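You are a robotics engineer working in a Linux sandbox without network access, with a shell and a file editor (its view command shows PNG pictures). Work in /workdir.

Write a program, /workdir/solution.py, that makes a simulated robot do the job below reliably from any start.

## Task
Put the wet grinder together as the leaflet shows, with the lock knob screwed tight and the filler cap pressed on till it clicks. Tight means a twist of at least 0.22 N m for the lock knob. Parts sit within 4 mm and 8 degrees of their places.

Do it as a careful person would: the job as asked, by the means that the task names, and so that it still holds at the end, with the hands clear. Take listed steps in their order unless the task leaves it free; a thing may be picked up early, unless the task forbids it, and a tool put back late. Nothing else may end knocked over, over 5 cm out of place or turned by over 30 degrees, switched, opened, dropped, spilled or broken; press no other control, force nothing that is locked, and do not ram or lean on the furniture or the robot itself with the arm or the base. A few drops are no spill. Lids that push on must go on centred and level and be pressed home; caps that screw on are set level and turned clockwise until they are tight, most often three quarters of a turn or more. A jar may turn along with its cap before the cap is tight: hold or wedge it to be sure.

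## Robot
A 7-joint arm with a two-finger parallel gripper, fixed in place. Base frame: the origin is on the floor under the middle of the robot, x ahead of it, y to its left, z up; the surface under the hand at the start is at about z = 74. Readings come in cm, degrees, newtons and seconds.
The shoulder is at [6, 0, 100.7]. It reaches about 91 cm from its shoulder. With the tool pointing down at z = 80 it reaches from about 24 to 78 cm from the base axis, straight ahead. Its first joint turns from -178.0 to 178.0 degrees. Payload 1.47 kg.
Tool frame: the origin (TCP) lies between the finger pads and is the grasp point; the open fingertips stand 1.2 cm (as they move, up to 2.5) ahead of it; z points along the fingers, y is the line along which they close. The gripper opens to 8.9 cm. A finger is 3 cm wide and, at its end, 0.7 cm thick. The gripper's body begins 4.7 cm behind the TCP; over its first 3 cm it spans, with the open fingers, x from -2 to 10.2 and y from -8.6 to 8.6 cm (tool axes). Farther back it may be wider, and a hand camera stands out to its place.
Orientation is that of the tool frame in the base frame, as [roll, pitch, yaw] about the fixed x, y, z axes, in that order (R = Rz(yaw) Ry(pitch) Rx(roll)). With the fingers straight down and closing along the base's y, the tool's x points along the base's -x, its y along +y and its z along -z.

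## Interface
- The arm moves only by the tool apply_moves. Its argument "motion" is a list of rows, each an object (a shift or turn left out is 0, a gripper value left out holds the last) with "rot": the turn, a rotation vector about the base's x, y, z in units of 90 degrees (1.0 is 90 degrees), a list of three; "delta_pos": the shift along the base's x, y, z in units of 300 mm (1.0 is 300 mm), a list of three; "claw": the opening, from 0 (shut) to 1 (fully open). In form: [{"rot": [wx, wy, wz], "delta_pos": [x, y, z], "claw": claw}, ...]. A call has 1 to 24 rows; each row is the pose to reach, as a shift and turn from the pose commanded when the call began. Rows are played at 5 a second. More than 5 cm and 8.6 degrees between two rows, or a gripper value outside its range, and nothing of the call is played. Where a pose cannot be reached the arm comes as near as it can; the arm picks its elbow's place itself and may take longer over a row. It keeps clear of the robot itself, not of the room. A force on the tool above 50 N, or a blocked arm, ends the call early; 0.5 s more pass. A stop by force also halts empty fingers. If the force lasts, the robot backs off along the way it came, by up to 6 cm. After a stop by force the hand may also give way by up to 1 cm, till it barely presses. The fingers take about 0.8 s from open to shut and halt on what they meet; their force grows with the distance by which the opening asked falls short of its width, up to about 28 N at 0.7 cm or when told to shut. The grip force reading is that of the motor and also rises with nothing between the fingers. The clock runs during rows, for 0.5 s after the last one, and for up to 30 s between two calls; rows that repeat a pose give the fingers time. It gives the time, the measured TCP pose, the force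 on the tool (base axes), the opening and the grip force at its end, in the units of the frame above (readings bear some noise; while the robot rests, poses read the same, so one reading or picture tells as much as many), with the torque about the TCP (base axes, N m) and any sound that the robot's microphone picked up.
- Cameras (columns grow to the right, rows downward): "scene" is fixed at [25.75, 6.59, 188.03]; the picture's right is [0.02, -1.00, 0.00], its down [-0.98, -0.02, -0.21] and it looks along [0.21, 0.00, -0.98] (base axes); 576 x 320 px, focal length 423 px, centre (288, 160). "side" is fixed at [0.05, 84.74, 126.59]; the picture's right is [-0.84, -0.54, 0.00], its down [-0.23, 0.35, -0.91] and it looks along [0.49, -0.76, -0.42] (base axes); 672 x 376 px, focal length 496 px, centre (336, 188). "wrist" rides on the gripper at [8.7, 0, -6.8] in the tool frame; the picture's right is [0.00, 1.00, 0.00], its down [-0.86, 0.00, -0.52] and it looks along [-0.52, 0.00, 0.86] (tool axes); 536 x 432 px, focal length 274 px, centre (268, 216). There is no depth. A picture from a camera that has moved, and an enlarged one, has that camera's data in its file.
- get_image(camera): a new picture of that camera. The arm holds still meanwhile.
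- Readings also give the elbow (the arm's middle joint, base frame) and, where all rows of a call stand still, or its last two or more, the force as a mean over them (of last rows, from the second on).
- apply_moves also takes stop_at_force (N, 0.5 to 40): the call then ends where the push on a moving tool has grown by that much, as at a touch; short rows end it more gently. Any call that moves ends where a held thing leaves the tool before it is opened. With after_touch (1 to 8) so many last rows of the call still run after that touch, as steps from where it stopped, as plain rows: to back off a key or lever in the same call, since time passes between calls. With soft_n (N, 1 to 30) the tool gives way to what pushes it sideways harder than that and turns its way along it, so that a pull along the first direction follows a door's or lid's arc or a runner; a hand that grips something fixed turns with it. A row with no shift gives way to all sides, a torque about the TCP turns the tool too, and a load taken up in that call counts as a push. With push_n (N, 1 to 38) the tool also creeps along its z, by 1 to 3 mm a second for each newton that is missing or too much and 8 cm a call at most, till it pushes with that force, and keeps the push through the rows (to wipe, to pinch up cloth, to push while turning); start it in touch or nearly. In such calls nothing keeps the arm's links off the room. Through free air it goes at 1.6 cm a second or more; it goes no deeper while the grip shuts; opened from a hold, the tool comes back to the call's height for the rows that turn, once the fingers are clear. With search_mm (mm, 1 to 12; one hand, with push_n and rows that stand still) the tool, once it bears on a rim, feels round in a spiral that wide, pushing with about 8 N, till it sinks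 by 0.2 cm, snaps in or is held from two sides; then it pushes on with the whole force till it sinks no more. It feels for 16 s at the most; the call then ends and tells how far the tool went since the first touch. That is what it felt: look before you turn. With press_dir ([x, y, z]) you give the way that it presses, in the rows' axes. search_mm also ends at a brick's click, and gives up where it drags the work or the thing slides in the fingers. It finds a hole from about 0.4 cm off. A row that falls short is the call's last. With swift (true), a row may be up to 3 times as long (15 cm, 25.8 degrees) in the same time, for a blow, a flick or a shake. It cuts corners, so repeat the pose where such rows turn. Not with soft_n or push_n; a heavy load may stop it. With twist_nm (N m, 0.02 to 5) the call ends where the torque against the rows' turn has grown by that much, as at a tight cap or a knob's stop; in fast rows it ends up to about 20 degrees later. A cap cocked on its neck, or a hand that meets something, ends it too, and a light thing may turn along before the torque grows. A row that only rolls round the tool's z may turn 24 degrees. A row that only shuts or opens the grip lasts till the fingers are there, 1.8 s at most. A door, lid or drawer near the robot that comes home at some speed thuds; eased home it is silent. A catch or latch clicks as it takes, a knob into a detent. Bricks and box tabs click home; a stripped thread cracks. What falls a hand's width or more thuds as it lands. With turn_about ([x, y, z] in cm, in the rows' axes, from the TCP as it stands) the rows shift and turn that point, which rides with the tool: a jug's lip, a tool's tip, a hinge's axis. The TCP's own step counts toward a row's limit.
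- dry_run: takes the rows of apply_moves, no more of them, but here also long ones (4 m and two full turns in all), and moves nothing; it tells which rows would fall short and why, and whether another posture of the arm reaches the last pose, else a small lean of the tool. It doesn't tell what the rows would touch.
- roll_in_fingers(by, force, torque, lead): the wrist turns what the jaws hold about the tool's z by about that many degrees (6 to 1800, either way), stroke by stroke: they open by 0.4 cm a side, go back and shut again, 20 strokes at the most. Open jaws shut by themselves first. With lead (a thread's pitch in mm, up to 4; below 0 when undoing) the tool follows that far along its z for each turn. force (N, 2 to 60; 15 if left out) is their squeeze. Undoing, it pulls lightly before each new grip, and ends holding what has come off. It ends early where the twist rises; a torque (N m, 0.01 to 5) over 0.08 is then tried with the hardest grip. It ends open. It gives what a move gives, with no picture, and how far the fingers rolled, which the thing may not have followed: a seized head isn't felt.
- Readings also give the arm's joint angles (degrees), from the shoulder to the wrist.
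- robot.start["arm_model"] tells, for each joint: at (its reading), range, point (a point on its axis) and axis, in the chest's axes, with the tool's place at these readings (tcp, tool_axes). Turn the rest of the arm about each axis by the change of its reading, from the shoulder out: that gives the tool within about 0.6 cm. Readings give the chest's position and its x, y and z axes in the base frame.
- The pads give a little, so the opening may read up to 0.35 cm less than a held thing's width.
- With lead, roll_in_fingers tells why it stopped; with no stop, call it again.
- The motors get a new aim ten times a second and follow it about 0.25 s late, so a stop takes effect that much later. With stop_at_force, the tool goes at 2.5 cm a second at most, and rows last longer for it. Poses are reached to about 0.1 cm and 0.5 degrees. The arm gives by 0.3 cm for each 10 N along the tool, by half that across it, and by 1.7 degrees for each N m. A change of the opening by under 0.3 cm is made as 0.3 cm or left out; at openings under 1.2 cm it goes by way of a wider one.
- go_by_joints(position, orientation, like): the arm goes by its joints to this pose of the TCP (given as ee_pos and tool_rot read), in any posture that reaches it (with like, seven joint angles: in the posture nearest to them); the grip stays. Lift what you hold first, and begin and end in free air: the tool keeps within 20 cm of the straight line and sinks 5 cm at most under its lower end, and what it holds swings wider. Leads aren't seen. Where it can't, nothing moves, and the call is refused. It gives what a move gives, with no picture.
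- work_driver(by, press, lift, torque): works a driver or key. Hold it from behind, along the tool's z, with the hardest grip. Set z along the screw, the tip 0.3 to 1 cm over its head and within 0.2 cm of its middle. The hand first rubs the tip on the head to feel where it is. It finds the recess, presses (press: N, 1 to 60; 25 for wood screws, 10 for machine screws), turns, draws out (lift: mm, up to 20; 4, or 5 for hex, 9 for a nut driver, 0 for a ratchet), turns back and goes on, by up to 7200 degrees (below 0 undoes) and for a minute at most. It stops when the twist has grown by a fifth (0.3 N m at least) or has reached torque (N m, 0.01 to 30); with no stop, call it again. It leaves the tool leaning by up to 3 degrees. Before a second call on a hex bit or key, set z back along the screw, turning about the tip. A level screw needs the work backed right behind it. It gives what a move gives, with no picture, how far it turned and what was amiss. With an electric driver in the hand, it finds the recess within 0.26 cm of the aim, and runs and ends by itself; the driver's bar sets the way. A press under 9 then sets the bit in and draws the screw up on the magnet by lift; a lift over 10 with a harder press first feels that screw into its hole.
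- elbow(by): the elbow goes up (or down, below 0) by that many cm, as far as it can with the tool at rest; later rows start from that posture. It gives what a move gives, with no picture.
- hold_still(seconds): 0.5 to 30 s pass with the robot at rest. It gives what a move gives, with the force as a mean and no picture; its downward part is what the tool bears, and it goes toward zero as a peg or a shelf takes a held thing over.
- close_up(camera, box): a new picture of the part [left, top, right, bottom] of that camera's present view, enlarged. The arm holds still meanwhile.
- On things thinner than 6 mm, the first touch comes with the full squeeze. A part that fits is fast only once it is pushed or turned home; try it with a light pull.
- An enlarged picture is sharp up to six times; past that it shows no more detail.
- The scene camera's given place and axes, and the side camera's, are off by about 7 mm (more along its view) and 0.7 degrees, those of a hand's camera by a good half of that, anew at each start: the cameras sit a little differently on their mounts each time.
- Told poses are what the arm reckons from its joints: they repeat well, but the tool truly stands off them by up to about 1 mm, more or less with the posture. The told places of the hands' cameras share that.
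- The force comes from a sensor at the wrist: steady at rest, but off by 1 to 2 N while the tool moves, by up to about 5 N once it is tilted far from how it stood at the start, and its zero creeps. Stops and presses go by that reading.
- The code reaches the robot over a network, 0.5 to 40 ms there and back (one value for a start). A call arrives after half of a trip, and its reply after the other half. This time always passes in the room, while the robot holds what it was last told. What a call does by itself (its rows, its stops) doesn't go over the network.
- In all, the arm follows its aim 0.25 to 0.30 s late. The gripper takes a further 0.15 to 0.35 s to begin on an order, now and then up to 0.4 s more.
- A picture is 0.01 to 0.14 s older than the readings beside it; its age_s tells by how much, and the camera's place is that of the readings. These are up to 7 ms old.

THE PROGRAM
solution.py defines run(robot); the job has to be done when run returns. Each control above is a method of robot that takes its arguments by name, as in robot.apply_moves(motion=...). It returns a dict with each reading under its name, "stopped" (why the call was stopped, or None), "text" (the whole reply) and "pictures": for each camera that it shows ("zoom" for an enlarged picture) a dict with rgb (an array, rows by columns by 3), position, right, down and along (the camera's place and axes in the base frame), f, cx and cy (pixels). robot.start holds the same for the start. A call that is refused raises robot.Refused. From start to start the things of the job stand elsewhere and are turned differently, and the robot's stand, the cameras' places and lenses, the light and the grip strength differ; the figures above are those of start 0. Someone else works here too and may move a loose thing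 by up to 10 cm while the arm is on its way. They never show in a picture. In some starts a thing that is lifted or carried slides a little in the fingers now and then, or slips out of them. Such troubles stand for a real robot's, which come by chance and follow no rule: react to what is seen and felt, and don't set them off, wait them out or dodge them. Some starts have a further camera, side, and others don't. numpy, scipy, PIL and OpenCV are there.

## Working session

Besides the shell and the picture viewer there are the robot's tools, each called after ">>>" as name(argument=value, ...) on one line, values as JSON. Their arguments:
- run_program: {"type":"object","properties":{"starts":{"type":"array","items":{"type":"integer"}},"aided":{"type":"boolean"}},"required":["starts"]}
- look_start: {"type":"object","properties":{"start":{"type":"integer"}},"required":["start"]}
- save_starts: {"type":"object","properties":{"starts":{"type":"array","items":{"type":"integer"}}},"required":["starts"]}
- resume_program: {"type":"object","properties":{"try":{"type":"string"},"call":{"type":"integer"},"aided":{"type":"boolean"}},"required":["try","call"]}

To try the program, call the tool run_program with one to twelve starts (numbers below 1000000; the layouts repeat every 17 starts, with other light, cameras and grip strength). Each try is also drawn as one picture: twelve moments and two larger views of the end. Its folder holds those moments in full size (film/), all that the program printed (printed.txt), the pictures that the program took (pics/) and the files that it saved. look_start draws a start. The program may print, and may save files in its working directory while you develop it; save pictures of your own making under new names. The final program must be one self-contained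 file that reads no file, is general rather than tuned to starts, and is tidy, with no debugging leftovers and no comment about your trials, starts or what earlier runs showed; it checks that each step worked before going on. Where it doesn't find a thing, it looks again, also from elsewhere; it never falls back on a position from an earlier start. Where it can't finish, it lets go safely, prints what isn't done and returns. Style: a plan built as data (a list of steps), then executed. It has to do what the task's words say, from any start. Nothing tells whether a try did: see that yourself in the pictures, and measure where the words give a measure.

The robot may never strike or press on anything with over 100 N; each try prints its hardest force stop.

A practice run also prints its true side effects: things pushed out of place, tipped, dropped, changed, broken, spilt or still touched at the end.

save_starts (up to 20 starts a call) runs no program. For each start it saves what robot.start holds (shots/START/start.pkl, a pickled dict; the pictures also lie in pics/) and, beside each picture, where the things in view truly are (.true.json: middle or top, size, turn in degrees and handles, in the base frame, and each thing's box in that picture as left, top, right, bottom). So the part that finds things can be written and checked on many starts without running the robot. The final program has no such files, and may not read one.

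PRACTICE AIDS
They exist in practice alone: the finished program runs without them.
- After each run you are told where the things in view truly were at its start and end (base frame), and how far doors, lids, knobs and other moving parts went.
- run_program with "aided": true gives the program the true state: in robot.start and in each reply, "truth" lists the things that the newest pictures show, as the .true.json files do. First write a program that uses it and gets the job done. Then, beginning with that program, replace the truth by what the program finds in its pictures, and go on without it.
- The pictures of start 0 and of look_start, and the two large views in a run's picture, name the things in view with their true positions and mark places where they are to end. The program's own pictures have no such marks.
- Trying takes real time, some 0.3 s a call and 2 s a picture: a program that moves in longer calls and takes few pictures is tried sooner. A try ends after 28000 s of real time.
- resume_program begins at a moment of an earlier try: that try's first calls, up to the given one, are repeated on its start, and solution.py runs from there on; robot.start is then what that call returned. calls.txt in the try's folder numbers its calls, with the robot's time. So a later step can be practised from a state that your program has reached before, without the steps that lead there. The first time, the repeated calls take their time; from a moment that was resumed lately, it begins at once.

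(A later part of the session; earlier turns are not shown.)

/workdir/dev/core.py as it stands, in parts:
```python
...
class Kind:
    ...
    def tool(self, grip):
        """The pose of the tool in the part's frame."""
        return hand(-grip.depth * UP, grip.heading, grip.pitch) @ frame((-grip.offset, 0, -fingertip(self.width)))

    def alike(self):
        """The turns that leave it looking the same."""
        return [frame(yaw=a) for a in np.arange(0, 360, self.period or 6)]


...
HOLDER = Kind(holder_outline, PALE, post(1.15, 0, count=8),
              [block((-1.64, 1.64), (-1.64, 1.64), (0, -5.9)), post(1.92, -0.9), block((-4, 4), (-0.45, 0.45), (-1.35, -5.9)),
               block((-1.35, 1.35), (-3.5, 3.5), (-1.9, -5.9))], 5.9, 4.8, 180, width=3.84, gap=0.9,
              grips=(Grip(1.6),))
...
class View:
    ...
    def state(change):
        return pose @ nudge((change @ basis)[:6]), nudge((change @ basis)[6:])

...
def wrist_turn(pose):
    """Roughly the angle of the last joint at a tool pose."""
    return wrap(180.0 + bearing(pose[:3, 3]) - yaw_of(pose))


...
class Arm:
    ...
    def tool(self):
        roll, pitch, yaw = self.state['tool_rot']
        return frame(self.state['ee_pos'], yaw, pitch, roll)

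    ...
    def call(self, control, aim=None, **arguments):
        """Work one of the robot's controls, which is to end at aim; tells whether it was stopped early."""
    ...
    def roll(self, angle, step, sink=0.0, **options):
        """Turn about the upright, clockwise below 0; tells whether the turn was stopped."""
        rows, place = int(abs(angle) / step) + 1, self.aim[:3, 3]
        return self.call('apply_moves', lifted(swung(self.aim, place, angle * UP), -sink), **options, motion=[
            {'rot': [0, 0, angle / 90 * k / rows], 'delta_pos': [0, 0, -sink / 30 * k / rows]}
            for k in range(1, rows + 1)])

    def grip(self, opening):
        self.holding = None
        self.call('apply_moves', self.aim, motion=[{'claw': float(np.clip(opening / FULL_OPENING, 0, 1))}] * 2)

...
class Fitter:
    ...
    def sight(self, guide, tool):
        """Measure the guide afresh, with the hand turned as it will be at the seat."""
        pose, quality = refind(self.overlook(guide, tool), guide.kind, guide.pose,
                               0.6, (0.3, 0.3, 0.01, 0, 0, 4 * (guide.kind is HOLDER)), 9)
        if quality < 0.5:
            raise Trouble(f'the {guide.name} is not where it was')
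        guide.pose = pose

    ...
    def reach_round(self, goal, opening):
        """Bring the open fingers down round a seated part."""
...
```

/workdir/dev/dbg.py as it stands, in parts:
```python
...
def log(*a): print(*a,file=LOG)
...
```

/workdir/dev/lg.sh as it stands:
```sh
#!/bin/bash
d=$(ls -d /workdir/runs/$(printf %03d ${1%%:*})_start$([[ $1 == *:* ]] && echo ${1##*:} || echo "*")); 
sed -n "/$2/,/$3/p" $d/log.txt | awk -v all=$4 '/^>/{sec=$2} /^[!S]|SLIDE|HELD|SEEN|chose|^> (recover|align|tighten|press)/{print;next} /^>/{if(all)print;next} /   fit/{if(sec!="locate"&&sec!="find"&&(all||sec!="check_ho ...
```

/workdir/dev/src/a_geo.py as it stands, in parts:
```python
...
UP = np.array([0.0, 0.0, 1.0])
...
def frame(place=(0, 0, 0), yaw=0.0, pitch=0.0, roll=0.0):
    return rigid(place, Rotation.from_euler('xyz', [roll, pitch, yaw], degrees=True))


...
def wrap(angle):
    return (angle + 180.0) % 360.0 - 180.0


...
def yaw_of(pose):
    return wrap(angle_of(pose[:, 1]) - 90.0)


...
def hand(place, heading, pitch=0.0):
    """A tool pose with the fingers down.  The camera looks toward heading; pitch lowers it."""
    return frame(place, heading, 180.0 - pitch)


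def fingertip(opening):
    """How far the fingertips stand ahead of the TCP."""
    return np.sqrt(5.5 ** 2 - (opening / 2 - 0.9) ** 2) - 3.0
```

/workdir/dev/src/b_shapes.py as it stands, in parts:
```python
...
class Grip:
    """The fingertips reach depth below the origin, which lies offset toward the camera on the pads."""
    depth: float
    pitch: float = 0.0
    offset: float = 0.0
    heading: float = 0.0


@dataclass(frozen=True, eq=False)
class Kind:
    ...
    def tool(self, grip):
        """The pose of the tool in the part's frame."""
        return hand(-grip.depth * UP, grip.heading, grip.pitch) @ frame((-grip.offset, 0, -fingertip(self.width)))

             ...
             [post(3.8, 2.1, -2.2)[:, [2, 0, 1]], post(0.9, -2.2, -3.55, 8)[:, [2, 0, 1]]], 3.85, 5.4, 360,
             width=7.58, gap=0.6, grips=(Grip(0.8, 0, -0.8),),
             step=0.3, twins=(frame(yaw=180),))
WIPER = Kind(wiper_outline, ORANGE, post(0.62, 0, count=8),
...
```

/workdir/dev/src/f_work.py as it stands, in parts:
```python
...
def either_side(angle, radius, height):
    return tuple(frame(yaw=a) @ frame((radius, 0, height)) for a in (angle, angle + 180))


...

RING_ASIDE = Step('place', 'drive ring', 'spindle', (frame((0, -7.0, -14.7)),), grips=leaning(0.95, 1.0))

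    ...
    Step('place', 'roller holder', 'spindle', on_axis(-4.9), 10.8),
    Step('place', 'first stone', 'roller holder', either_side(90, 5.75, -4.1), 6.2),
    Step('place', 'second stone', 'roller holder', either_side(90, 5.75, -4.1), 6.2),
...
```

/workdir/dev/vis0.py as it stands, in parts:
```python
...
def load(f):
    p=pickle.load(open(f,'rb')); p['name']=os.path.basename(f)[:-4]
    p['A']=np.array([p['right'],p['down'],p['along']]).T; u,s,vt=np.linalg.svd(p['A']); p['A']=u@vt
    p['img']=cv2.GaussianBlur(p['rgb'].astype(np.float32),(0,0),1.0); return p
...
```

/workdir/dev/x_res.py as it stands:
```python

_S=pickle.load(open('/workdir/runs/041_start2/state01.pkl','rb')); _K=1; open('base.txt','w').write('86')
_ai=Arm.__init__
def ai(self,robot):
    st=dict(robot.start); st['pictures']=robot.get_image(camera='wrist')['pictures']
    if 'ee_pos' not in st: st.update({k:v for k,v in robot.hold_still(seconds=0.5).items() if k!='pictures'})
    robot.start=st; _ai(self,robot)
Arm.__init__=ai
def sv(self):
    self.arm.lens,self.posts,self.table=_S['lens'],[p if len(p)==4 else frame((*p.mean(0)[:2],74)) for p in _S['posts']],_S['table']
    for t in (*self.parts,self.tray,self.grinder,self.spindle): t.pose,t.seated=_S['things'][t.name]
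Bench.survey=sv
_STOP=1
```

```bash
cd /workdir/dev; ./lg.sh 44:7 "STEP 8" "recover" 1 | cut -c1-230 | head -50
```

```text
STEP 8 align roller holder robot
> align roller holder
> sight roller holder
 489.9 4 [39.64,10.59,99.02] [-179.6,0.5,2.4] F [0.3,-0.3,-0.3] M [0.04,0.04,-0.01] w 2.6 0.2 
 fit HOLDER [72] [47.08 11.24 92.38] y-172.1 t0.0 d [-0.01 0. 0. ] q0.73
 491.3 2 [39.64,10.59,99.02] [-179.6,0.5,2.4] F [0.3,-0.2,-0.4] M [0.03,0.04,-0.01] w 4.28 0.1
 492.7 4 [39.61,10.57,102.52] [-179.3,1.1,2.4] F [0.3,-0.1,-0.3] M [0.02,0.04,-0.02] w 4.28 0.2 
 494.2 5 [47.04,11.27,102.56] [-179.5,0.5,7.8] F [0.1,-0.3,-0.2] M [0.04,0.0,-0.01] w 4.28 0.1 
 495.6 4 [47.04,11.24,98.03] [-179.6,0.5,7.8] F [0.1,-0.1,-0.1] M [0.01,0.03,-0.01] w 4.28 0.2 
 496.8 3 [47.06,11.23,96.31] [-179.5,0.5,7.8] F [0.2,-0.2,-0.2] M [0.04,0.02,-0.01] w 4.28 0.1 
 497.5 1 [47.07,11.22,96.34] [-179.6,0.5,7.8] F [0.1,-0.1,-0.1] M [0.02,0.0,-0.01] w 4.28 0.1 
 498.5 2 [47.08,11.21,95.92] [-179.6,0.5,7.8] F [0.2,-0.2,-0.1] M [0.02,0.03,0.0] w 4.28 0.1 
 500.4 7 {sf: 5} [47.04,11.31,94.02] [-179.6,0.5,7.8] F [0.2,-0.3,0.0] M [0.04,0.01,0.0] w 4.28 0.1 
 502.0 2 [47.05,11.24,94.07] [-179.7,0.5,7.8] F [0.4,-2.8,1.6] M [-0.02,0.0,-0.01] w 3.28 28.1
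 503.4 4 {'twist_nm': 0.5} [47.06,11.28,94.07] [-179.9,0.6,2.4] F [-0.1,-1.0,2.4] M [0.02,0.04,0.01] w 3.28 27.8 
 504.7 2 [47.06,11.28,93.97] [-179.9,0.6,2.4] F [0.2,-0.3,0.0] M [0.04,0.02,-0.01] w 4.32 0.1
 506.7 7 {sf: 8} [47.1,11.24,97.04] [-179.9,0.6,2.4] F [0.1,-0.2,-0.3] M [0.02,0.01,-0.01] w 4.32 0.0 
> sight roller holder
 508.0 4 [47.1,11.23,103.04] [-179.7,1.3,2.4] F [0.3,-0.2,-0.2] M [0.02,0.04,-0.01] w 4.32 0.0 
 509.6 5 [39.6,10.6,102.99] [-179.8,0.5,2.4] F [0.5,-0.3,-0.3] M [0.04,0.07,0.0] w 4.32 0.1 
 510.9 4 [39.63,10.6,98.98] [-179.9,0.6,2.4] F [0.3,0.0,-0.1] M [0.01,0.03,-0.01] w 4.32 0.1 
 fit HOLDER [73] [47.11 11.24 92.38] y-172.0 t0.0 d [ 0.02 -0.01 0. ] q0.87
 512.0 2 [39.63,10.6,99.0] [-179.8,0.6,2.4] F [0.2,-0.1,0.0] M [0.02,0.02,0.0] w 4.32 0.0
 513.4 4 [39.6,10.62,102.55] [-179.6,1.2,2.4] F [0.2,-0.3,-0.5] M [0.05,0.02,-0.01] w 4.32 0.1 
 514.9 5 [47.09,11.28,102.54] [-179.7,0.7,8.0] F [0.1,-0.4,-0.1] M [0.05,0.01,-0.02] w 4.32 0.1 
 516.3 4 [47.07,11.24,98.05] [-179.7,0.7,8.0] F [0.3,-0.3,-0.2] M [0.03,0.02,-0.01] w 4.32 0.1 
 517.4 3 [47.1,11.26,96.29] [-179.8,0.7,8.0] F [0.1,-0.2,-0.2] M [0.03,0.01,0.0] w 4.32 0.1 
 518.2 1 [47.11,11.27,96.32] [-179.7,0.7,8.0] F [0.2,-0.2,-0.2] M [0.02,0.01,-0.01] w 4.32 0.0 
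 519.1 2 [47.09,11.24,95.89] [-179.8,0.7,8.0] F [0.2,-0.1,-0.1] M [0.0,0.03,-0.01] w 4.32 0.1 
 521.1 7 {sf: 5} [47.08,11.25,94.05] [-179.7,0.7,8.0] F [0.1,-0.1,-0.2] M [0.01,0.0,-0.01] w 4.32 0.0 
 522.5 2 [47.09,11.23,94.1] [-179.8,0.7,8.0] F [0.2,-0.1,0.7] M [0.04,0.02,0.0] w 3.28 28.1
 523.8 4 {'twist_nm': 0.5} [47.07,11.26,94.1] [-179.8,0.7,2.4] F [-0.3,-0.1,2.6] M [0.02,0.08,0.02] w 3.28 27.7 
 525.4 2 [47.06,11.27,94.07] [-179.8,0.7,2.4] F [0.1,-0.3,-0.1] M [0.04,0.0,-0.01] w 4.32 0.0
 527.3 7 {sf: 8} [47.05,11.23,97.04] [-179.8,0.7,2.4] F [0.3,-0.2,-0.3] M [0.03,0.04,-0.02] w 4.32 0.1 
> sight roller holder
 528.7 4 [47.04,11.21,103.06] [-179.6,1.3,2.4] F [0.4,-0.2,-0.3] M [0.03,0.05,-0.01] w 4.32 0.0 
 530.3 5 [39.63,10.63,103.0] [-179.8,0.5,2.5] F [0.3,-0.1,0.0] M [0.02,0.02,-0.02] w 4.32 0.0 
 531.6 4 [39.64,10.58,98.99] [-179.8,0.6,2.5] F [0.1,-0.4,-0.1] M [0.05,0.01,-0.01] w 4.32 0.0 
 fit HOLDER [74] [47.07 11.25 92.38] y-172.1 t0.0 d [-0.02 -0. 0. ] q0.89
 532.7 2 [39.65,10.58,99.0] [-179.8,0.6,2.5] F [0.2,-0.4,0.0] M [0.06,0.01,-0.01] w 4.32 0.0
 534.0 4 [39.58,10.55,102.5] [-179.6,1.2,2.5] F [0.2,-0.1,-0.3] M [0.01,0.02,-0.02] w 4.32 0.0 
 535.6 5 [47.07,11.23,102.48] [-179.6,0.8,7.7] F [0.2,-0.2,-0.3] M [0.02,0.01,0.0] w 4.32 0.1 
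 537.0 4 [47.07,11.29,98.08] [179.8,0.0,8.2] F [0.1,-0.3,0.0] M [0.03,0.01,0.0] w 4.32 0.1 
 538.1 3 [47.1,11.3,96.41] [179.7,0.0,8.3] F [0.6,0.0,0.0] M [0.01,0.07,-0.01] w 4.32 0.1 
 538.9 1 [47.1,11.28,96.39] [179.8,0.0,8.2] F [0.3,0.0,-0.1] M [0.01,0.04,-0.02] w 4.32 0.0 
 539.8 2 [47.09,11.3,95.93] [179.8,0.0,8.3] F [0.2,-0.4,0.0] M [0.06,0.03,-0.02] w 4.32 0.1 
 541.8 7 {sf: 5} [47.07,11.21,94.09] [179.8,0.0,8.3] F [0.2,0.0,-0.2] M [-0.02,0.01,-0.01] w 4.32 0.0 
 543.1 2 [47.07,11.21,94.1] [179.7,0.0,8.2] F [0.1,0.3,0.0] M [-0.03,0.02,-0.03] w 3.28 28.1
 544.5 4 {'twist_nm': 0.5} [47.07,11.21,94.1] [179.8,-0.1,2.6] F [-0.2,0.0,-0.1] M [0.01,0.02,0.0] w 3.28 28.2 
 545.9 2 [47.07,11.21,94.1] [179.8,-0.1,2.6] F [0.1,-0.2,-0.3] M [0.02,0.0,-0.01] w 4.32 0.1
```

```bash
cd /workdir/runs; for d in 041_start* 042_start* 043_start* 044_start*; do echo -n "$d: "; awk '/^STEP/{printf " |%s",$2} /^>/{sec=$2} /fit HOLDER/{if(sec=="sight"||sec=="sits"){for(i=1;i<=NF;i++) if($i ~ /^y/) printf " %s",substr($i,2)}} /chose/{if(0)printf " c%s",$NF} END{print ""}' $d/log.txt | cut -c1-220; done; ls 044_start7; cat ../dev/sm.py
```

```text
041_start0:  |0 |1 |2 |3 |4 -177.1 |5 -177.0 |6 -174.3 |7 -173.5 |8 -172.7 -175.3 |9 |10 |11 |12 |13 |14 |15
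041_start1:  |0 |1 |2 |3 |4 -174.8 |5 -173.6 |6 -170.1 |7 -169.1 |8 -169.1 -173.3 |9 |10 |11 |12 |13 |14
041_start2:  |0 |1
041_start3:  |0 |1 |2 |3 |4 -136.4 |5 -136.5 |6 -141.9 |7
042_start2:  |1
043_start2:  |1
044_start3:  |0 |1 |2 |3 -135.9 |4 -136.0 |5 -131.4 |6 -131.9 |7 -131.4 |8 -129.6 -135.5 |9 |10 |11 |12 |13 |14 |15
044_start4: 
044_start5:  |0 |1 |2 |3 -134.9 |4 -135.1 |5 -137.7 |6 -140.5 |7 -140.1 |8 -140.6 -140.3 -140.2 -140.0 -139.8 -139.7 -139.6 -139.5 -139.6 -139.5 -139.5 -139.3 -139.3 -139.3 -139.2 -139.1 -138.9 -139.0 -138.9 -138.9
044_start6:  |0 |1 |2 |3 -129.7 |4 -129.6 |5 -135.0 |6 -133.3 |7 -133.6
044_start7:  |0 |1 |2 |3 -177.4 |4 -177.4 |5 -177.4 |6 -177.4 |7 -172.0 |8 -172.1 -172.0 -172.1 -172.1 -172.2 -172.2 -172.3 -172.2 -172.4 -172.4 -172.5 -172.5 -172.5 -172.5 -172.6 -172.6 -172.7 -172.8 -173.0 -173.2
044_start8:  |0 |1 |2 |3 -131.3 |4
calls.txt
film
film.png
fits.pkl
log.txt
pics
printed.txt
solution.py
state00.pkl
state01.pkl
state02.pkl
state03.pkl
state04.pkl
state05.pkl
state06.pkl
state07.pkl
state08.pkl
v001.pkl
v002.pkl
v003.pkl
v004.pkl
v005.pkl
v006.pkl
v007.pkl
v008.pkl
v009.pkl
v010.pkl
v011.pkl
v012.pkl
v013.pkl
v014.pkl
v015.pkl
v016.pkl
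v017.pkl
v018.pkl
v019.pkl
v020.pkl
v021.pkl
v022.pkl
v023.pkl
v024.pkl
v025.pkl
v026.pkl
v027.pkl
v028.pkl
v029.pkl
v030.pkl
v031.pkl
v032.pkl
v033.pkl
v034.pkl
v035.pkl
v036.pkl
v037.pkl
v038.pkl
v039.pkl
v040.pkl
v041.pkl
v042.pkl
v043.pkl
v044.pkl
v045.pkl
v046.pkl
v047.pkl
v048.pkl
v049.pkl
v050.pkl
v051.pkl
v052.pkl
v053.pkl
v054.pkl
v055.pkl
v056.pkl
v057.pkl
v058.pkl
v059.pkl
v060.pkl
v061.pkl
v062.pkl
v063.pkl
v064.pkl
v065.pkl
v066.pkl
v067.pkl
v068.pkl
v069.pkl
v070.pkl
v071.pkl
v072.pkl
v073.pkl
v074.pkl
v075.pkl
v076.pkl
v077.pkl
v078.pkl
v079.pkl
v080.pkl
v081.pkl
v082.pkl
v083.pkl
v084.pkl
v085.pkl
v086.pkl
v087.pkl
v088.pkl
v089.pkl
v090.pkl
v091.pkl
import sys,glob,re
for d in sorted(glob.glob('/workdir/runs/%03d_*'%int(sys.argv[1])),key=lambda d:int(d.split('start')[1])):
    t=open(d+'/log.txt').read(); out=[]; g=re.findall(r'w [1-9][\d.]+ (2\d\.\d)',t)
    for sec in t.split('STEP ')[1:]:
        k=sec.split()[0]; s=''
        for m in re.finditer(r'SLIDE [a-z ]+\[([^\]]*)\] \[([^\]]*)\]',sec):
            v=[float(x) for x in m.group(1).split()]; a=[float(x) for x in m.group(2).split()]
            s+=' s%.1f/%.0f'%(sum(x*x for x in v)**.5,sum(x*x for x in a)**.5)
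        s+=' feel'*sec.count('push_n')
        if sec.count('> lower')>1: s+=' lowerx%d'%sec.count('> lower')
        if 'SEEN False' in sec: s+=' UNSEEN'
        if 'thud' in sec: s+=' thud'
        if 'out of reach' in sec: s+=' REACH'
        if sec.count('> find'): s+=' find'
        if sec.split()[1]=='align': s+=' '+'>'.join(re.findall(r'fit HOLDER.* y(-?[\d.]+)',sec))
        if s: out.append(k+':'+s)
    print(d.split('_')[1],'g',g[0] if g else '','|',' ;'.join(out))
```

```bash
cd /workdir/dev; cat build.py; cat > x_al.py <<'EOF'
def tr(self,tag):
    r=self.arm.robot.get_image(camera='scene'); t=r.get('truth')
    r2=self.arm.robot.get_image(camera='wrist'); t2=r2.get('truth')
    if tag=='init': log(t2)
    out=[]
    L=t2 if isinstance(t2,list) else sum([v if isinstance(v,list) else [v] for v in t2.values()],[])
    for x in L:
        n=x.get('name','')
        if any(k in n for k in('holder','stone','wiper','drum','roller')): out.append('%s %s %s'%(n[:12],x.get('middle'),x.get('turn', x.get('turn_deg'))))
    log('T',tag,'tool %.1f'%yaw_of(self.arm.tool),'M',self.arm.state['moment'],'w',self.arm.opening,' | '.join(out))
def align(self, step):
    arm, holder, opening = self.arm, self.things[step.part], 4.3
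    seat = min((self.things[step.guide].pose @ step.seats[0] @ turn for turn in HOLDER.alike()),
               key=lambda pose: abs(wrist_turn(pose @ HOLDER.tool(step.grips[0]))))
    self.sight(holder, seat @ HOLDER.tool(step.grips[0]))
    error = wrap(2 * (yaw_of(seat) - yaw_of(holder.pose))) / 2
    tr(self,'init')
    self.reach_round(seat @ frame(yaw=-error) @ HOLDER.tool(step.grips[0]), opening)
    tr(self,'round')
    for total in (-5.4,-8,-11):
        arm.grip(0); tr(self,'grip')
        for k in range(3):
            arm.roll(total/3,1.5); arm.call('hold_still',arm.aim,seconds=0.5); tr(self,'roll')
        arm.grip(opening); tr(self,'open'); arm.call('hold_still',arm.aim,seconds=2); tr(self,'wait')
        arm.roll(-total,3)
    raise SystemExit
Fitter.align=align
EOF
STOP=8 python resume.py 44:7 8 x_al.py; python - <<'EOF'
import json,glob
f=sorted(glob.glob('/workdir/shots/0/*.true.json')+glob.glob('/workdir/shots/0/pics/*.true.json'))
print(f[:1]); d=json.load(open(f[0])); print(str(d)[:700])
EOF
```

```text
import sys,glob
src=''.join(open(f).read() for f in sorted(glob.glob('/workdir/dev/src/?_*.py')))
src=src.rstrip('\n')+'\n'
open('/workdir/dev/core.py','w').write(src)
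for extra in sys.argv[1:]: src+='\n\n'+open('/workdir/dev/'+extra).read()
open('/workdir/solution.py','w').write(src)
runs/044_start7 282 602
['/workdir/shots/0/pics/000_scene.true.json']
{'time_s': 0.0, 'things': [{'name': 'wet grinder', 'centre': [49.3, 10.5, 85.6], 'size': [22.4, 33.1, 23.3], 'yaw': -87.0, 'tilt': 0, 'foot_top_z': [74.0, 97.3], 'box': [230, 90, 320, 222]}, {'name': 'drive ring', 'centre': [60.3, -9.5, 75.0], 'size': [5.4, 5.1, 1.2], 'yaw': -91.0, 'tilt': 0, 'foot_top_z': [74.4, 75.6], 'box': [337, 113, 357, 133]}, {'name': 'grinder drum', 'centre': [39.8, 37.6, 79.4], 'size': [20.4, 20.4, 10.8], 'yaw': -88.0, 'tilt': 0, 'foot_top_z': [74.0, 84.8], 'box': [120, 148, 211, 233]}, {'name': 'nylon washer', 'centre': [60.2, -21.0, 75.4], 'size': [2.8, 2.6, 0.5], 'yaw': -91.0, 'tilt': 0, 'foot_top_z': [75.2, 75.7], 'box': [384, 118, 394, 128]}, {'name': 'roller h
```

```bash
cd /workdir/dev; sed -i "s/x.get('middle'),x.get('turn', x.get('turn_deg'))/x.get('centre'),(x.get('yaw'),x.get('tilt'))/; s/    if tag=='init': log(t2)//; s/raise SystemExit/raise ValueError/" x_al.py; STOP=8 python resume.py 44:7 8 x_al.py
```

```text
runs/044_start7 282 602
```

>>> resume_program(try="runs/044_start7", call=282, aided=true)

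```text
start 7: the program ran to its end; ended at 539 s after 81 calls; force stops 0; side effects: none; picture: runs/045_start7/film.png
truly, at the start (base frame, cm): wet grinder middle [52.1, 11.5, 85.6], turned -87.0 degrees; drive ring middle [64.0, -9.8, 75.0], turned -91.0 degrees; grinder drum middle [45.3, 40.8, 79.4], turned -89.0 degrees; nylon washer middle [63.8, -21.3, 75.4], turned -91.0 degrees; roller holder middle [54.9, -11.1, 77.3], turned -91.0 degrees; roller stone middle [40.0, -9.7, 78.2], turned -91.0 degrees; batter wiper middle [47.0, -10.2, 77.7], turned 179.0 degrees; roller stone middle [39.8, -19.0, 78.2], turned -91.0 degrees; batter wiper middle [46.8, -18.2, 77.7], turned 179.0 degrees; pressure plate middle [55.3, -20.3, 75.2], turned -91.0 degrees; steel spring middle [63.4, -16.1, 75.3], turned -91.0 degrees; drum lid middle [70.3, 41.2, 77.9], turned -76.0 degrees; lock knob middle [71.5, -10.4, 75.5], turned -91.0 degrees; filler cap middle [71.0, -19.9, 75.1], turned -91.0 degrees; teal tray middle [54.9, -15.1, 76.7], turned -91.0 degrees
truly, at the end (base frame, cm): wet grinder middle [52.1, 11.5, 85.6], turned -87.0 degrees; grinder drum middle [47.2, 11.2, 88.1], turned -129.0 degrees; roller holder middle [47.1, 11.2, 89.4], turned -93.0 degrees; roller stone middle [47.0, 6.1, 88.3], turned -87.0 degrees; batter wiper middle [53.1, 11.1, 88.1], turned -90.0 degrees; roller stone middle [47.0, 16.5, 88.3], turned 95.0 degrees; batter wiper middle [41.1, 11.4, 88.1], turned 89.0 degrees; pressure plate middle [55.3, -20.3, 75.2], turned -91.0 degrees; drum lid middle [70.3, 41.2, 77.9], turned -76.0 degrees; lock knob middle [71.5, -10.4, 75.5], turned -91.0 degrees; filler cap middle [71.0, -19.9, 75.1], turned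 -91.0 degrees; teal tray middle [54.9, -15.1, 76.7], turned -91.0 degrees
^^^^^^^^^^^^
  File "solution.py", line 1316, in run
    fitter.carry_out(undone[0])
    ~~~~~~~~~~~~~~~~^^^^^^^^^^^
  File "solution.py", line 1378, in carry_out
    return _carry(self,step)
  File "solution.py", line 1298, in carry_out
    return getattr(self, step.action)(step)
           ~~~~~~~~~~~~~~~~~~~~~~~~~~^^^^^^
  File "solution.py", line 1436, in align
    raise ValueError
ValueError
```

```bash
cd /workdir/runs/045_start7; grep '^T ' log.txt | sed -e 's/roller //g; s/batter //g; s/grinder //g; s/, /,/g' | cut -c1-290
```

```text
T init tool -177.7 M [0.04,0.03,-0.01] w 2.6 drum [47.2,11.2,88.1] (-129.0,0) | holde [47.2,11.3,89.5] (-82.0,1) | stone [47.8,6.2,88.3] (-87.0,6) | wiper [53.1,12.1,88.3] (-82.0,1) | stone [46.6,16.4,88.3] (93.0,6) | wiper [41.3,10.4,88.0] (98.0,3) | drum lid [70.3,41.2,77.9] (-76.0,0)
T round tool -172.1 M [0.05,0.02,0.0] w 4.28 drum [47.2,11.2,88.1] (-129.0,0) | holde [47.2,11.3,89.5] (-82.0,1) | stone [47.8,6.2,88.3] (-87.0,6) | wiper [53.1,12.1,88.3] (-82.0,1) | stone [46.6,16.4,88.3] (93.0,6) | wiper [41.3,10.4,88.0] (98.0,3) | drum lid [70.3,41.2,77.9] (-76.0,0)
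T grip tool -171.9 M [0.02,-0.02,0.0] w 3.28 drum [47.2,11.2,88.1] (-129.0,0) | holde [47.1,11.2,89.4] (-82.0,0) | stone [47.8,6.2,88.3] (-86.0,5) | wiper [53.1,12.0,88.1] (-82.0,2) | stone [46.6,16.4,88.3] (93.0,6) | wiper [41.2,10.4,88.1] (98.0,2) | drum lid [70.3,41.2,77.9] (-76.0,0)
T roll tool -173.6 M [0.03,0.03,0.01] w 3.28 drum [47.2,11.2,88.1] (-129.0,0) | holde [47.1,11.2,89.4] (-84.0,0) | stone [47.7,6.2,88.3] (-86.0,4) | wiper [53.1,11.8,88.1] (-84.0,2) | stone [46.6,16.4,88.3] (93.0,6) | wiper [41.2,10.6,88.1] (96.0,2) | drum lid [70.3,41.2,77.9] (-76.0,0)
T roll tool -175.2 M [0.03,0.05,0.01] w 3.28 drum [47.2,11.2,88.1] (-129.0,0) | holde [47.1,11.2,89.4] (-85.0,0) | stone [47.6,6.2,88.3] (-86.0,3) | wiper [53.1,11.7,88.1] (-85.0,2) | stone [46.7,16.4,88.3] (93.0,5) | wiper [41.2,10.7,88.1] (95.0,2) | drum lid [70.3,41.2,77.9] (-76.0,0)
T roll tool -177.3 M [0.05,0.03,0.0] w 3.28 drum [47.2,11.2,88.1] (-129.0,0) | holde [47.1,11.2,89.4] (-87.0,0) | stone [47.4,6.2,88.3] (-86.0,1) | wiper [53.1,11.4,88.1] (-87.0,2) | stone [46.8,16.4,88.3] (93.0,4) | wiper [41.1,10.9,88.1] (93.0,2) | drum lid [70.3,41.2,77.9] (-76.0,0)
T open tool -177.3 M [0.05,0.04,-0.01] w 4.32 drum [47.2,11.2,88.1] (-129.0,0) | holde [47.1,11.3,89.4] (-82.0,0) | stone [47.8,6.2,88.3] (-86.0,6) | wiper [53.1,12.0,88.2] (-82.0,2) | stone [46.7,16.4,88.3] (93.0,6) | wiper [41.2,10.4,88.1] (98.0,2) | drum lid [70.3,41.2,77.9] (-76.0,0)
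T wait tool -177.3 M [0.05,0.03,0.0] w 4.32 drum [47.2,11.2,88.1] (-129.0,0) | holde [47.1,11.3,89.4] (-82.0,0) | stone [47.8,6.2,88.3] (-86.0,6) | wiper [53.1,12.0,88.2] (-82.0,2) | stone [46.7,16.4,88.3] (93.0,6) | wiper [41.2,10.4,88.1] (98.0,2) | drum lid [70.3,41.2,77.9] (-76.0,0)
T grip tool -171.8 M [0.05,0.02,-0.02] w 3.32 drum [47.2,11.2,88.1] (-129.0,0) | holde [47.1,11.2,89.4] (-82.0,0) | stone [47.8,6.2,88.3] (-86.0,6) | wiper [53.1,12.0,88.1] (-82.0,2) | stone [46.6,16.4,88.3] (93.0,6) | wiper [41.2,10.4,88.1] (98.0,2) | drum lid [70.3,41.2,77.9] (-76.0,0)
T roll tool -174.6 M [0.04,0.06,0.01] w 3.32 drum [47.2,11.2,88.1] (-129.0,0) | holde [47.1,11.2,89.4] (-85.0,0) | stone [47.6,6.2,88.3] (-86.0,3) | wiper [53.1,11.7,88.1] (-85.0,2) | stone [46.7,16.4,88.3] (93.0,5) | wiper [41.2,10.7,88.1] (95.0,2) | drum lid [70.3,41.2,77.9] (-76.0,0)
T roll tool -177.3 M [0.05,0.05,0.0] w 3.32 drum [47.2,11.2,88.1] (-129.0,0) | holde [47.1,11.2,89.4] (-88.0,0) | stone [47.4,6.2,88.3] (-86.0,1) | wiper [53.1,11.4,88.1] (-88.0,2) | stone [46.8,16.4,88.3] (93.0,4) | wiper [41.1,11.0,88.1] (92.0,2) | drum lid [70.3,41.2,77.9] (-76.0,0)
T roll tool -180.0 M [0.03,0.07,-0.02] w 3.32 drum [47.2,11.2,88.1] (-129.0,0) | holde [47.1,11.2,89.4] (-90.0,0) | stone [47.1,6.1,88.3] (-87.0,4) | wiper [53.1,11.2,88.1] (-90.0,2) | stone [47.0,16.4,88.3] (93.0,1) | wiper [41.1,11.3,88.1] (90.0,2) | drum lid [70.3,41.2,77.9] (-76.0,0)
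T open tool -180.0 M [0.04,0.06,-0.01] w 4.32 drum [47.2,11.2,88.1] (-129.0,0) | holde [47.1,11.2,89.4] (-90.0,0) | stone [47.1,6.1,88.3] (-87.0,4) | wiper [53.1,11.2,88.1] (-90.0,2) | stone [47.0,16.4,88.3] (93.0,1) | wiper [41.1,11.3,88.1] (90.0,2) | drum lid [70.3,41.2,77.9] (-76.0,0)
T wait tool -180.0 M [0.02,0.05,-0.02] w 4.32 drum [47.2,11.2,88.1] (-129.0,0) | holde [47.1,11.2,89.4] (-90.0,0) | stone [47.1,6.1,88.3] (-87.0,4) | wiper [53.1,11.2,88.1] (-90.0,2) | stone [47.0,16.4,88.3] (93.0,1) | wiper [41.1,11.3,88.1] (90.0,2) | drum lid [70.3,41.2,77.9] (-76.0,0)
T grip tool -171.9 M [0.03,0.09,-0.01] w 3.32 drum [47.2,11.2,88.1] (-129.0,0) | holde [47.1,11.2,89.4] (-82.0,0) | stone [47.7,6.2,88.3] (-86.0,6) | wiper [53.0,12.2,88.2] (-79.0,2) | stone [46.4,16.4,88.3] (96.0,12) | wiper [41.2,10.3,88.1] (100.0,2) | drum lid [70.3,41.2,77.9] (-76.0,0)
T roll tool -175.2 M [0.02,0.02,-0.01] w 3.32 drum [47.2,11.2,88.1] (-129.0,0) | holde [47.2,11.2,89.4] (-86.0,0) | stone [47.6,6.2,88.3] (-86.0,4) | wiper [53.1,11.8,88.2] (-82.0,1) | stone [46.8,16.5,88.3] (96.0,6) | wiper [41.2,10.6,88.1] (97.0,2) | drum lid [70.3,41.2,77.9] (-76.0,0)
T roll tool -179.2 M [0.06,0.07,0.0] w 3.32 drum [47.2,11.2,88.1] (-129.0,0) | holde [47.1,11.2,89.4] (-89.0,0) | stone [47.4,6.2,88.3] (-86.0,0) | wiper [53.1,11.4,88.2] (-86.0,2) | stone [46.9,16.5,88.3] (96.0,5) | wiper [41.2,11.0,88.1] (93.0,2) | drum lid [70.3,41.2,77.9] (-76.0,0)
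T roll tool 177.2 M [0.08,0.04,0.0] w 3.32 drum [47.2,11.2,88.1] (-129.0,0) | holde [47.1,11.2,89.4] (-93.0,0) | stone [47.0,6.1,88.3] (-86.0,6) | wiper [53.1,11.1,88.1] (-90.0,2) | stone [47.1,16.5,88.3] (95.0,2) | wiper [41.1,11.4,88.1] (89.0,2) | drum lid [70.3,41.2,77.9] (-76.0,0)
T open tool 177.2 M [0.02,0.02,-0.01] w 4.32 drum [47.2,11.2,88.1] (-129.0,0) | holde [47.1,11.2,89.4] (-93.0,0) | stone [47.0,6.1,88.3] (-87.0,6) | wiper [53.1,11.1,88.1] (-90.0,1) | stone [47.0,16.5,88.3] (95.0,2) | wiper [41.1,11.4,88.1] (89.0,2) | drum lid [70.3,41.2,77.9] (-76.0,0)
T wait tool 177.2 M [0.01,0.01,0.0] w 4.32 drum [47.2,11.2,88.1] (-129.0,0) | holde [47.1,11.2,89.4] (-93.0,0) | stone [47.0,6.1,88.3] (-87.0,6) | wiper [53.1,11.1,88.1] (-90.0,1) | stone [47.0,16.5,88.3] (95.0,2) | wiper [41.1,11.4,88.1] (89.0,2) | drum lid [70.3,41.2,77.9] (-76.0,0)
```

```bash
cd /workdir/dev; cp -r src src_045; python - <<'EOF'
import re,json,glob
p='src/f_work.py'; s=open(p).read()
s=s.replace("RING_ASIDE =","# A stone has small flats round it: set down on one, it does not roll off and turn the holder.\nSTONE_SEATS = tuple(seat @ frame(roll=roll) for seat in either_side(90, 5.75, -4.1) for roll in (-6, 6))\nRING_ASIDE =",1)
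s=s.replace("'roller holder', either_side(90, 5.75, -4.1), 6.2)","'roller holder', STONE_SEATS, 6.2)")
open(p,'w').write(s)
for k in (0,1,2,3):
    d=json.load(open('/workdir/shots/%d/pics/000_scene.true.json'%k))
    print([(t['tilt'],t['size'],t['foot_top_z']) for t in d['things'] if 'stone' in t['name']])
EOF
cat > x_tr.py <<'EOF'
def tr(self,tag):
    t2=self.arm.robot.get_image(camera='scene').get('truth') or []
    t3=self.arm.robot.get_image(camera='wrist').get('truth') or []
    out={}
    for t in (t2,t3):
      L=t if isinstance(t,list) else sum([v if isinstance(v,list) else [v] for v in t.values()],[])
      for x in L:
        n=x.get('name','')
        if any(k in n for k in('holder','stone','wiper')) and x['centre'][2]>85: out['%s %s'%(n[-6:],x.get('centre'))]=(x.get('yaw'),x.get('tilt'))
    log('T',tag,out)
_rel=Fitter.sits
def sits(self,part):
    tr(self,part.name); return _rel(self,part)
Fitter.sits=sits
EOF
STOP=7 python resume.py 44:7 4 x_tr.py
```

```text
[(0, [5.8, 7.6, 7.6], [74.4, 82.0]), (0, [5.8, 7.6, 7.6], [74.4, 82.0])]
[(0, [5.8, 7.6, 7.6], [74.4, 82.0]), (0, [5.8, 7.6, 7.6], [74.4, 82.0])]
[(0, [5.8, 7.6, 7.6], [74.4, 82.0]), (0, [5.8, 7.6, 7.6], [74.4, 82.0])]
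[(0, [5.8, 7.6, 7.6], [74.4, 82.0]), (0, [5.8, 7.6, 7.6], [74.4, 82.0])]
runs/044_start7 148 602
```

>>> resume_program(try="runs/044_start7", call=148, aided=true)

```text
start 7: the program ran to its end; ended at 301 s after 28 calls; force stops 0; side effects: none; picture: runs/046_start7/film.png
truly, at the start (base frame, cm): wet grinder middle [52.1, 11.5, 85.6], turned -87.0 degrees; drive ring middle [64.0, -9.8, 75.0], turned -91.0 degrees; grinder drum middle [45.3, 40.8, 79.4], turned -89.0 degrees; nylon washer middle [63.8, -21.3, 75.4], turned -91.0 degrees; roller holder middle [54.9, -11.1, 77.3], turned -91.0 degrees; roller stone middle [40.0, -9.7, 78.2], turned -91.0 degrees; batter wiper middle [47.0, -10.2, 77.7], turned 179.0 degrees; roller stone middle [39.8, -19.0, 78.2], turned -91.0 degrees; batter wiper middle [46.8, -18.2, 77.7], turned 179.0 degrees; pressure plate middle [55.3, -20.3, 75.2], turned -91.0 degrees; steel spring middle [63.4, -16.1, 75.3], turned -91.0 degrees; drum lid middle [70.3, 41.2, 77.9], turned -76.0 degrees; lock knob middle [71.5, -10.4, 75.5], turned -91.0 degrees; filler cap middle [71.0, -19.9, 75.1], turned -91.0 degrees; teal tray middle [54.9, -15.1, 76.7], turned -91.0 degrees
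truly, at the end (base frame, cm): wet grinder middle [52.1, 11.5, 85.6], turned -87.0 degrees; grinder drum middle [47.2, 11.2, 88.1], turned -129.0 degrees; roller holder middle [47.2, 11.3, 89.4], turned -87.0 degrees; roller stone middle [40.0, -9.7, 78.2], turned -91.0 degrees; batter wiper middle [47.0, -10.2, 77.7], turned 179.0 degrees; roller stone middle [39.8, -19.0, 78.2], turned -91.0 degrees; batter wiper middle [46.8, -18.2, 77.7], turned 179.0 degrees; pressure plate middle [55.3, -20.3, 75.2], turned -91.0 degrees; drum lid middle [70.3, 41.2, 77.9], turned -76.0 degrees; lock knob middle [71.5, -10.4, 75.5], turned -91.0 degrees; filler cap middle [71.0, -19.9, 75.1], turned -91.0 degrees; teal tray middle [54.9, -15.1, 76.7], turned -91.0 degrees
place first stone: there is no room to grip it
place first stone: there is no room to grip it
place first stone: there is no room to grip it
place first stone: there is no room to grip it
place first stone: there is no room to grip it
Giving up: could not place the first stone.  Not done: place first stone, place second stone, place first wiper, place second wiper, align roller holder, place pressure plate, place spring, place lock knob, tighten lock knob, place lid, place filler cap, press filler cap
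```

```bash
cd /workdir/runs/046_start7; grep -E '^T |chose|^!|SEEN|SLIDE' log.txt | sed -e 's/, /,/g' | cut -c1-290
```

```text
  chose inf 0.0 Grip(depth=0.8,pitch=0,offset=-0.8,heading=0.0) 90.0
! transfer there is no room to grip it lk 0.29
  chose inf 0.0 Grip(depth=0.8,pitch=0,offset=-0.8,heading=0.0) 90.0
! transfer there is no room to grip it lk 0.29
  chose inf 0.0 Grip(depth=0.8,pitch=0,offset=-0.8,heading=0.0) 90.0
! transfer there is no room to grip it lk 0.25
  chose inf 0.0 Grip(depth=0.8,pitch=0,offset=-0.8,heading=0.0) 90.0
! transfer there is no room to grip it lk 0.26
  chose inf 0.0 Grip(depth=0.8,pitch=0,offset=-0.8,heading=0.0) 90.0
! transfer there is no room to grip it lk 0.27
```

```bash
cd /workdir/dev; cat t6.py; cat ld.py; python t6.py 44:7 4; python t6.py 44:8 4
```

```text
from ld import *
r,k=sys.argv[1],int(sys.argv[2]); f=fitter(r,k); b=f.bench; step=PLAN[k]; part=f.next_part(step); kind=part.kind
guide=f.things[step.guide].pose
tight,roomy=b.heights(.15,part),b.heights(.5,part)
fingers=np.vstack([finger_points(kind.width+m,.35) for m in (.5,kind.gap)])
def rep(t,rise): return 'wt%4.0f c%d r%d f%.2f h%.2f'%(wrist_turn(t),comfortable(t),reachable(lifted(t,rise)),tight.gap(t,fingers),tight.gap(t,HAND_POINTS))
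print(show(part.pose),show(guide))
for g in step.grips or kind.grips:
    t=kind.tool(g); print(g)
    for turn in kind.alike()[::max(1,len(kind.alike())//8)]: print('   take',rep(part.pose@turn@t,g.depth+3.5),'|',*[rep(guide@s@turn@t,step.entry+2.5)+' |' for s in step.seats])
import sys,glob,pickle,os
sys.path.insert(0,'/workdir/dev')
from core import *
import core
np.set_printoptions(precision=2, suppress=True, linewidth=220)
def rundir(r):
    a,_,b=str(r).partition(':'); return glob.glob('/workdir/runs/%03d_start%s'%(int(a),b or '*'))[0]
def V(r,i):
    d,m,t,o=pickle.load(open(rundir(r)+'/v%03d.pkl'%i,'rb')); d['rgb']=cv2.imdecode(d['jpg'],1); v=View(d,m,t,o); v.id=i; return v
def fits(r):
    f=open(rundir(r)+'/fits.pkl','rb'); L=[]
    while True:
        try: L.append(pickle.load(f))
        except EOFError: return L
def overlay(v,items,W=300,text=''):
    im=v.rgb[:,:,::-1].astype(np.uint8).copy(); s=W/im.shape[1]; im=cv2.resize(im,(W,int(W*432/536)),interpolation=cv2.INTER_AREA); sc=np.array(im.shape[1::-1])/v.size
    for kind,pose,col in items:
        o=v.outline(kind,pose); P=mapped(pose,o[:,:3])
        for u,w in ((v.project(P)+.5)*sc-.5)[v.shows(P)]: cv2.circle(im,(int(u*16),int(w*16)),14,col,-1,cv2.LINE_AA,4)
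    cv2.putText(im,text,(3,14),0,0.45,(0,255,255),1); return im
def sheet(l,n=6,out='/workdir/dev/m1.png'):
    while len(l)%n: l.append(np.zeros_like(l[0]))
    cv2.imwrite(out,np.vstack([np.hstack(l[i:i+n]) for i in range(0,len(l),n)]))
def show(p): return '%s y%.1f t%.1f'%(p[:3,3],yaw_of(p),np.degrees(np.arccos(min(1,abs(p[2,2])))))
class FakeRobot:
    def __init__(s,start=0): s.start=pickle.load(open('/workdir/shots/%d/start.pkl'%start,'rb'))
def fitter(r,k):
    S=pickle.load(open(rundir(r)+'/state%02d.pkl'%k,'rb')); f=Fitter(FakeRobot()); b=f.bench
    b.arm.lens,b.posts,b.table=S['lens'],S['posts'],S['table']
    for t in (*b.parts,b.tray,b.grinder,b.spindle): t.pose,t.seated=S['things'][t.name]
    return f
[ 39.99 -10.3   78.27] y-90.2 t0.0 [47.09 11.25 92.38] y-177.1 t0.0
Grip(depth=0.8, pitch=0, offset=-0.8, heading=0.0)
   take wt-105 c1 r1 f0.87 h4.59 | wt -84 c1 r1 f-1.06 h3.13 | wt -84 c1 r1 f-1.06 h2.39 | wt 109 c1 r1 f-1.06 h3.31 | wt 109 c1 r1 f-1.06 h2.39 |
[38.74 18.75 78.29] y-47.6 t0.0 [29.39 37.37 92.4 ] y-131.4 t0.0
Grip(depth=0.8, pitch=0, offset=-0.8, heading=0.0)
   take wt-101 c1 r1 f0.95 h-6.90 | wt -87 c1 r1 f-1.06 h2.65 | wt -87 c1 r1 f-1.06 h3.31 | wt 106 c1 r1 f-1.06 h3.31 | wt 106 c1 r1 f-1.06 h2.39 |
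```

```bash
cd /workdir/dev; python - <<'EOF'
p='src/b_shapes.py'; s=open(p).read()
s=s.replace("""    heading: float = 0.0

""","""    heading: float = 0.0
    roll: float = 0.0

""",1)
s=s.replace("""        return hand(-grip.depth * UP, grip.heading, grip.pitch) @ frame((-grip.offset, 0, -fingertip(self.width)))""",
"""        tips = frame(roll=grip.roll) @ hand(-grip.depth * UP, grip.heading, grip.pitch)
        return tips @ frame((-grip.offset, 0, -fingertip(self.width)))""")
s=s.replace("""             width=7.58, gap=0.6, grips=(Grip(0.8, 0, -0.8),),
             step=0.3, twins=(frame(yaw=180),))""","""             width=7.58, gap=0.6, step=0.3, twins=(frame(yaw=180),),
             grips=tuple(Grip(0.8, 0, offset, heading, roll) for offset, heading in ((-0.8, 0), (0.8, 180))
                         for roll in (-6, 6)))""")
open(p,'w').write(s)
EOF
python build.py; python t6.py 44:7 4; python t6.py 44:8 4; cat plan17.py; ./lg.sh 44:6 "STEP 7" "recover" 1 | sed -n '/> lift/,$p' | cut -c1-200 | head -30
```

```text
[ 39.99 -10.3   78.27] y-90.2 t0.0 [47.09 11.25 92.38] y-177.1 t0.0
Grip(depth=0.8, pitch=0, offset=-0.8, heading=0, roll=-6)
   take wt-105 c1 r1 f-0.23 h4.41 | wt -84 c1 r1 f-2.29 h2.79 | wt -84 c1 r1 f0.21 h2.38 | wt 109 c1 r1 f-2.29 h2.79 | wt 109 c1 r1 f0.21 h2.38 |
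Grip(depth=0.8, pitch=0, offset=-0.8, heading=0, roll=6)
   take wt-106 c1 r1 f1.84 h4.41 | wt -84 c1 r1 f0.21 h2.38 | wt -84 c1 r1 f-2.29 h2.79 | wt 109 c1 r1 f0.21 h2.38 | wt 109 c1 r1 f-2.29 h2.50 |
Grip(depth=0.8, pitch=0, offset=0.8, heading=180, roll=-6)
   take wt  75 c1 r1 f-0.23 h3.72 | wt  96 c1 r1 f-2.29 h-0.73 | wt  96 c1 r1 f0.21 h0.18 | wt -71 c1 r1 f-2.29 h-0.73 | wt -71 c1 r1 f0.21 h0.18 |
Grip(depth=0.8, pitch=0, offset=0.8, heading=180, roll=6)
   take wt  74 c1 r1 f1.84 h3.72 | wt  96 c1 r1 f0.21 h0.18 | wt  96 c1 r1 f-2.29 h-0.73 | wt -71 c1 r1 f0.21 h0.18 | wt -71 c1 r1 f-2.29 h-0.73 |
[38.74 18.75 78.29] y-47.6 t0.0 [29.39 37.37 92.4 ] y-131.4 t0.0
Grip(depth=0.8, pitch=0, offset=-0.8, heading=0, roll=-6)
   take wt-101 c1 r1 f0.23 h-7.64 | wt -87 c1 r1 f-2.29 h2.50 | wt -87 c1 r1 f0.21 h2.38 | wt 106 c1 r1 f-2.29 h2.79 | wt 106 c1 r1 f0.21 h2.65 |
Grip(depth=0.8, pitch=0, offset=-0.8, heading=0, roll=6)
   take wt-101 c1 r1 f2.55 h-6.26 | wt -87 c1 r1 f0.21 h2.38 | wt -87 c1 r1 f-2.29 h2.79 | wt 106 c1 r1 f0.21 h2.65 | wt 106 c1 r1 f-2.29 h2.79 |
Grip(depth=0.8, pitch=0, offset=0.8, heading=180, roll=-6)
   take wt  79 c1 r1 f0.23 h3.75 | wt  93 c1 r1 f-2.29 h-0.73 | wt  93 c1 r1 f0.21 h0.18 | wt -74 c1 r1 f-2.29 h-0.73 | wt -74 c1 r1 f0.21 h0.18 |
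Grip(depth=0.8, pitch=0, offset=0.8, heading=180, roll=6)
   take wt  79 c1 r1 f2.55 h3.75 | wt  93 c1 r1 f0.21 h0.18 | wt  93 c1 r1 f-2.29 h-0.73 | wt -74 c1 r1 f0.21 h0.18 | wt -74 c1 r1 f-2.29 h-0.73 |
from ld import *
from merit import truth
import time
class FA(Arm):
    def __init__(s,r):
        super().__init__(r); s._t=s.aim; s.w=8.89; s.path=0; s.n=0
    @property
    def tool(s): return getattr(s,'_t',None) if hasattr(s,'_t') else Arm.tool.fget(s)
    @property
    def opening(s): return s.w
    def move(s,g,speed=0): s.path+=distance(s._t,g); s.n+=1; s._t=s.aim=g
    def grip(s,w): s.w=w
core.Arm=FA
def fill(T):
    T0=truth(0)
    for k in T0:
        L=[]
        for c,a in T[k]:
            if all(norm(c-x[0])>1 for x in L): L.append((c,a))
        T[k]=L; L0=[]
        for c,a in T0[k]:
            if all(norm(c-x[0])>1 for x in L0): L0.append((c,a))
        ref='TRAY' if T['TRAY'] and k not in('DRUM','LID') else [r for r in ('GRINDER','TRAY') if T[r]][0]
        M=frame(T[ref][0][0],T[ref][0][1])@inv(frame(T0[ref][0][0],T0[ref][0][1]))
        for c,a in L0:
            c=mapped(M,c)
            if len(L)<len(L0) and all(norm((c-x[0])[:2])>4 for x in L): L.append((c,a+yaw_of(M)))
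    return T
def setup(s):
    T=fill(truth(s)); f=Fitter(FakeRobot(s)); b=f.bench
    c,a=T['GRINDER'][0]; b.grinder.pose=frame((c[0],c[1],74),a); b.spindle.pose=b.grinder.pose@frame((0,0,23.3))
    c,a=T['TRAY'][0]; b.tray.pose=frame((c[0],c[1],74),a+90)
    if b.tray.pose[:3, 0] @ direction(bearing(b.tray.place)) < 0: b.tray.pose = b.tray.pose @ frame(yaw=180)
    N={id(getattr(core,k)):k for k in T}; used={}
    for p in b.parts:
        k=N[id(p.kind)]; i=used[k]=used.get(k,-1)+1
        L=[]
        for c,a in T[k]:
            if all(norm(c-x[0])>1 for x in L): L.append((c,a))
        c,a=L[i]; p.pose=frame((c[0],c[1],p.kind.height+(74 if p.kind in LARGE else 74.4)),a+90*(k=='HOLDER'))
    b.posts=[mapped(p.pose,WIPER_POST) for p in b.parts if p.kind is WIPER]
    b.arm.move(hand(SHOULDER+36*direction(bearing(b.grinder.place))+16*UP,bearing(b.grinder.place)+180,-15))
    return f
if __name__=='__main__':
  for s in map(int,sys.argv[1:] or range(17)):
    try: f=setup(s)
    except Exception as e: print(s,'setup',repr(e)); continue
    b=f.bench; arm=b.arm; out=[]
    for step in [RING_ASIDE]+PLAN:
        part=f.next_part(step); guide=f.things[step.guide]; k=step.kind; stage='look'
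        try:
            b.look_down(part.place,19); eye=(arm.tool@arm.lens)[:3,3]-part.place
            stage='choose'; cost,turn,grip,seat=f.choose(step,part)
            if cost==np.inf: raise Trouble()
            part.pose=part.pose@turn; tool=k.tool(grip)
            stage='hover'; arm.grip(k.width+k.gap); b.travel(lifted(part.pose@tool,grip.depth+3.8*(k is STONE)+3))
            arm.move(lifted(part.pose@tool,2.5)); arm.grip(k.width); b.load,b.held=part,inv(tool); w0=wrist_turn(arm.tool)
            stage='carry'; b.travel(lifted(guide.pose@seat@tool,step.entry+2.5))
            out.append('%s %d/%d/%d%s'%(step.part.split()[-1][:4]+'%.1f'%cost,grip.pitch,w0,wrist_turn(arm.tool),'' if norm(eye-19*UP)<1 else '(%.0f,%.0f)'%(norm(eye[:2]),eye[2])))
            part.pose=guide.pose@seat; arm.move(lifted(part.pose@tool,grip.depth+5+3.8*(k is STONE))); arm.grip(k.width+k.gap)
        except Trouble as e:
            out.append('**%s %s**'%(step.part,stage)); part.pose=guide.pose@[x for x in step.seats if not any(o.seated and o.kind is k and distance(o.pose,guide.pose@x)<2 for o in b.parts)][0]
        b.load=None; part.seated=step is not RING_ASIDE
    print(s,' '.join(out))
> lift second wiper
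 464.7 8 [54.43,10.91,84.33] [-179.8,0.1,-42.5] F [0.3,-0.4,-0.7] M [0.05,0.05,0.01] w 1.52 21.5 
> sight roller holder
 467.4 10 [54.44,10.91,103.82] [-179.8,0.1,-42.5] F [0.1,-0.2,-0.6] M [0.05,0.02,0.01] w 1.52 22.1 
 471.5 18 [28.93,24.23,103.78] [-180.0,0.2,46.8] F [0.1,0.1,-0.7] M [-0.02,0.02,0.01] w 1.52 22.4 
 472.9 4 [28.94,24.27,103.26] [-180.0,0.1,46.8] F [0.2,-0.4,-0.2] M [0.06,0.04,0.02] w 1.52 21.7 
 fit HOLDER [70] [33.82 29.72 92.39] y-133.6 t0.0 d [-0.03 -0.01 -0. ] q0.88
 474.4 4 [28.93,24.27,103.26] [-180.0,0.1,46.8] F [0.2,-0.4,-0.4] M [0.06,0.03,0.01] w 1.52 22.0 
 475.8 4 [30.67,26.51,103.77] [179.9,0.8,46.8] F [-8.6,-10.4,11.6] M [-0.28,0.21,-0.04] w 1.52 21.9 
 477.1 4 [30.87,26.73,98.92] [180.0,0.4,46.4] F [-8.8,-10.4,14.8] M [-0.3,0.26,0.03] w 1.48 21.7 
> check_hold
 fit WIPER [71] [31.32 27.15 97.95] y-134.0 t1.1 d [ 0.05 0.03 -0.02] q0.46
 fit WIPER [71] [31.27 27.13 97.91] y-133.6 t0.4 d [ 0. 0. -0.06] q0.39
 fit WIPER [71] [31.27 27.13 96.7 ] y-133.8 t1.1 d [ 0. -0. 0.03] q0.39
 fit WIPER [71] [31.27 27.13 96.52] y-133.8 t1.1 d [0. 0. 0.09] q0.46
 fit WIPER [71] [31.56 27.39 96.91] y-134.1 t0.5 d [ 0.02 -0.02 -0.01] q0.43
 478.8 4 [31.13,26.85,97.64] [-179.9,-0.4,46.3] F [-3.5,-4.7,11.6] M [-0.04,-0.01,0.01] w 0.53 20.3 
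! transfer it slipped out of the fingers lk 0.19
> recover
```

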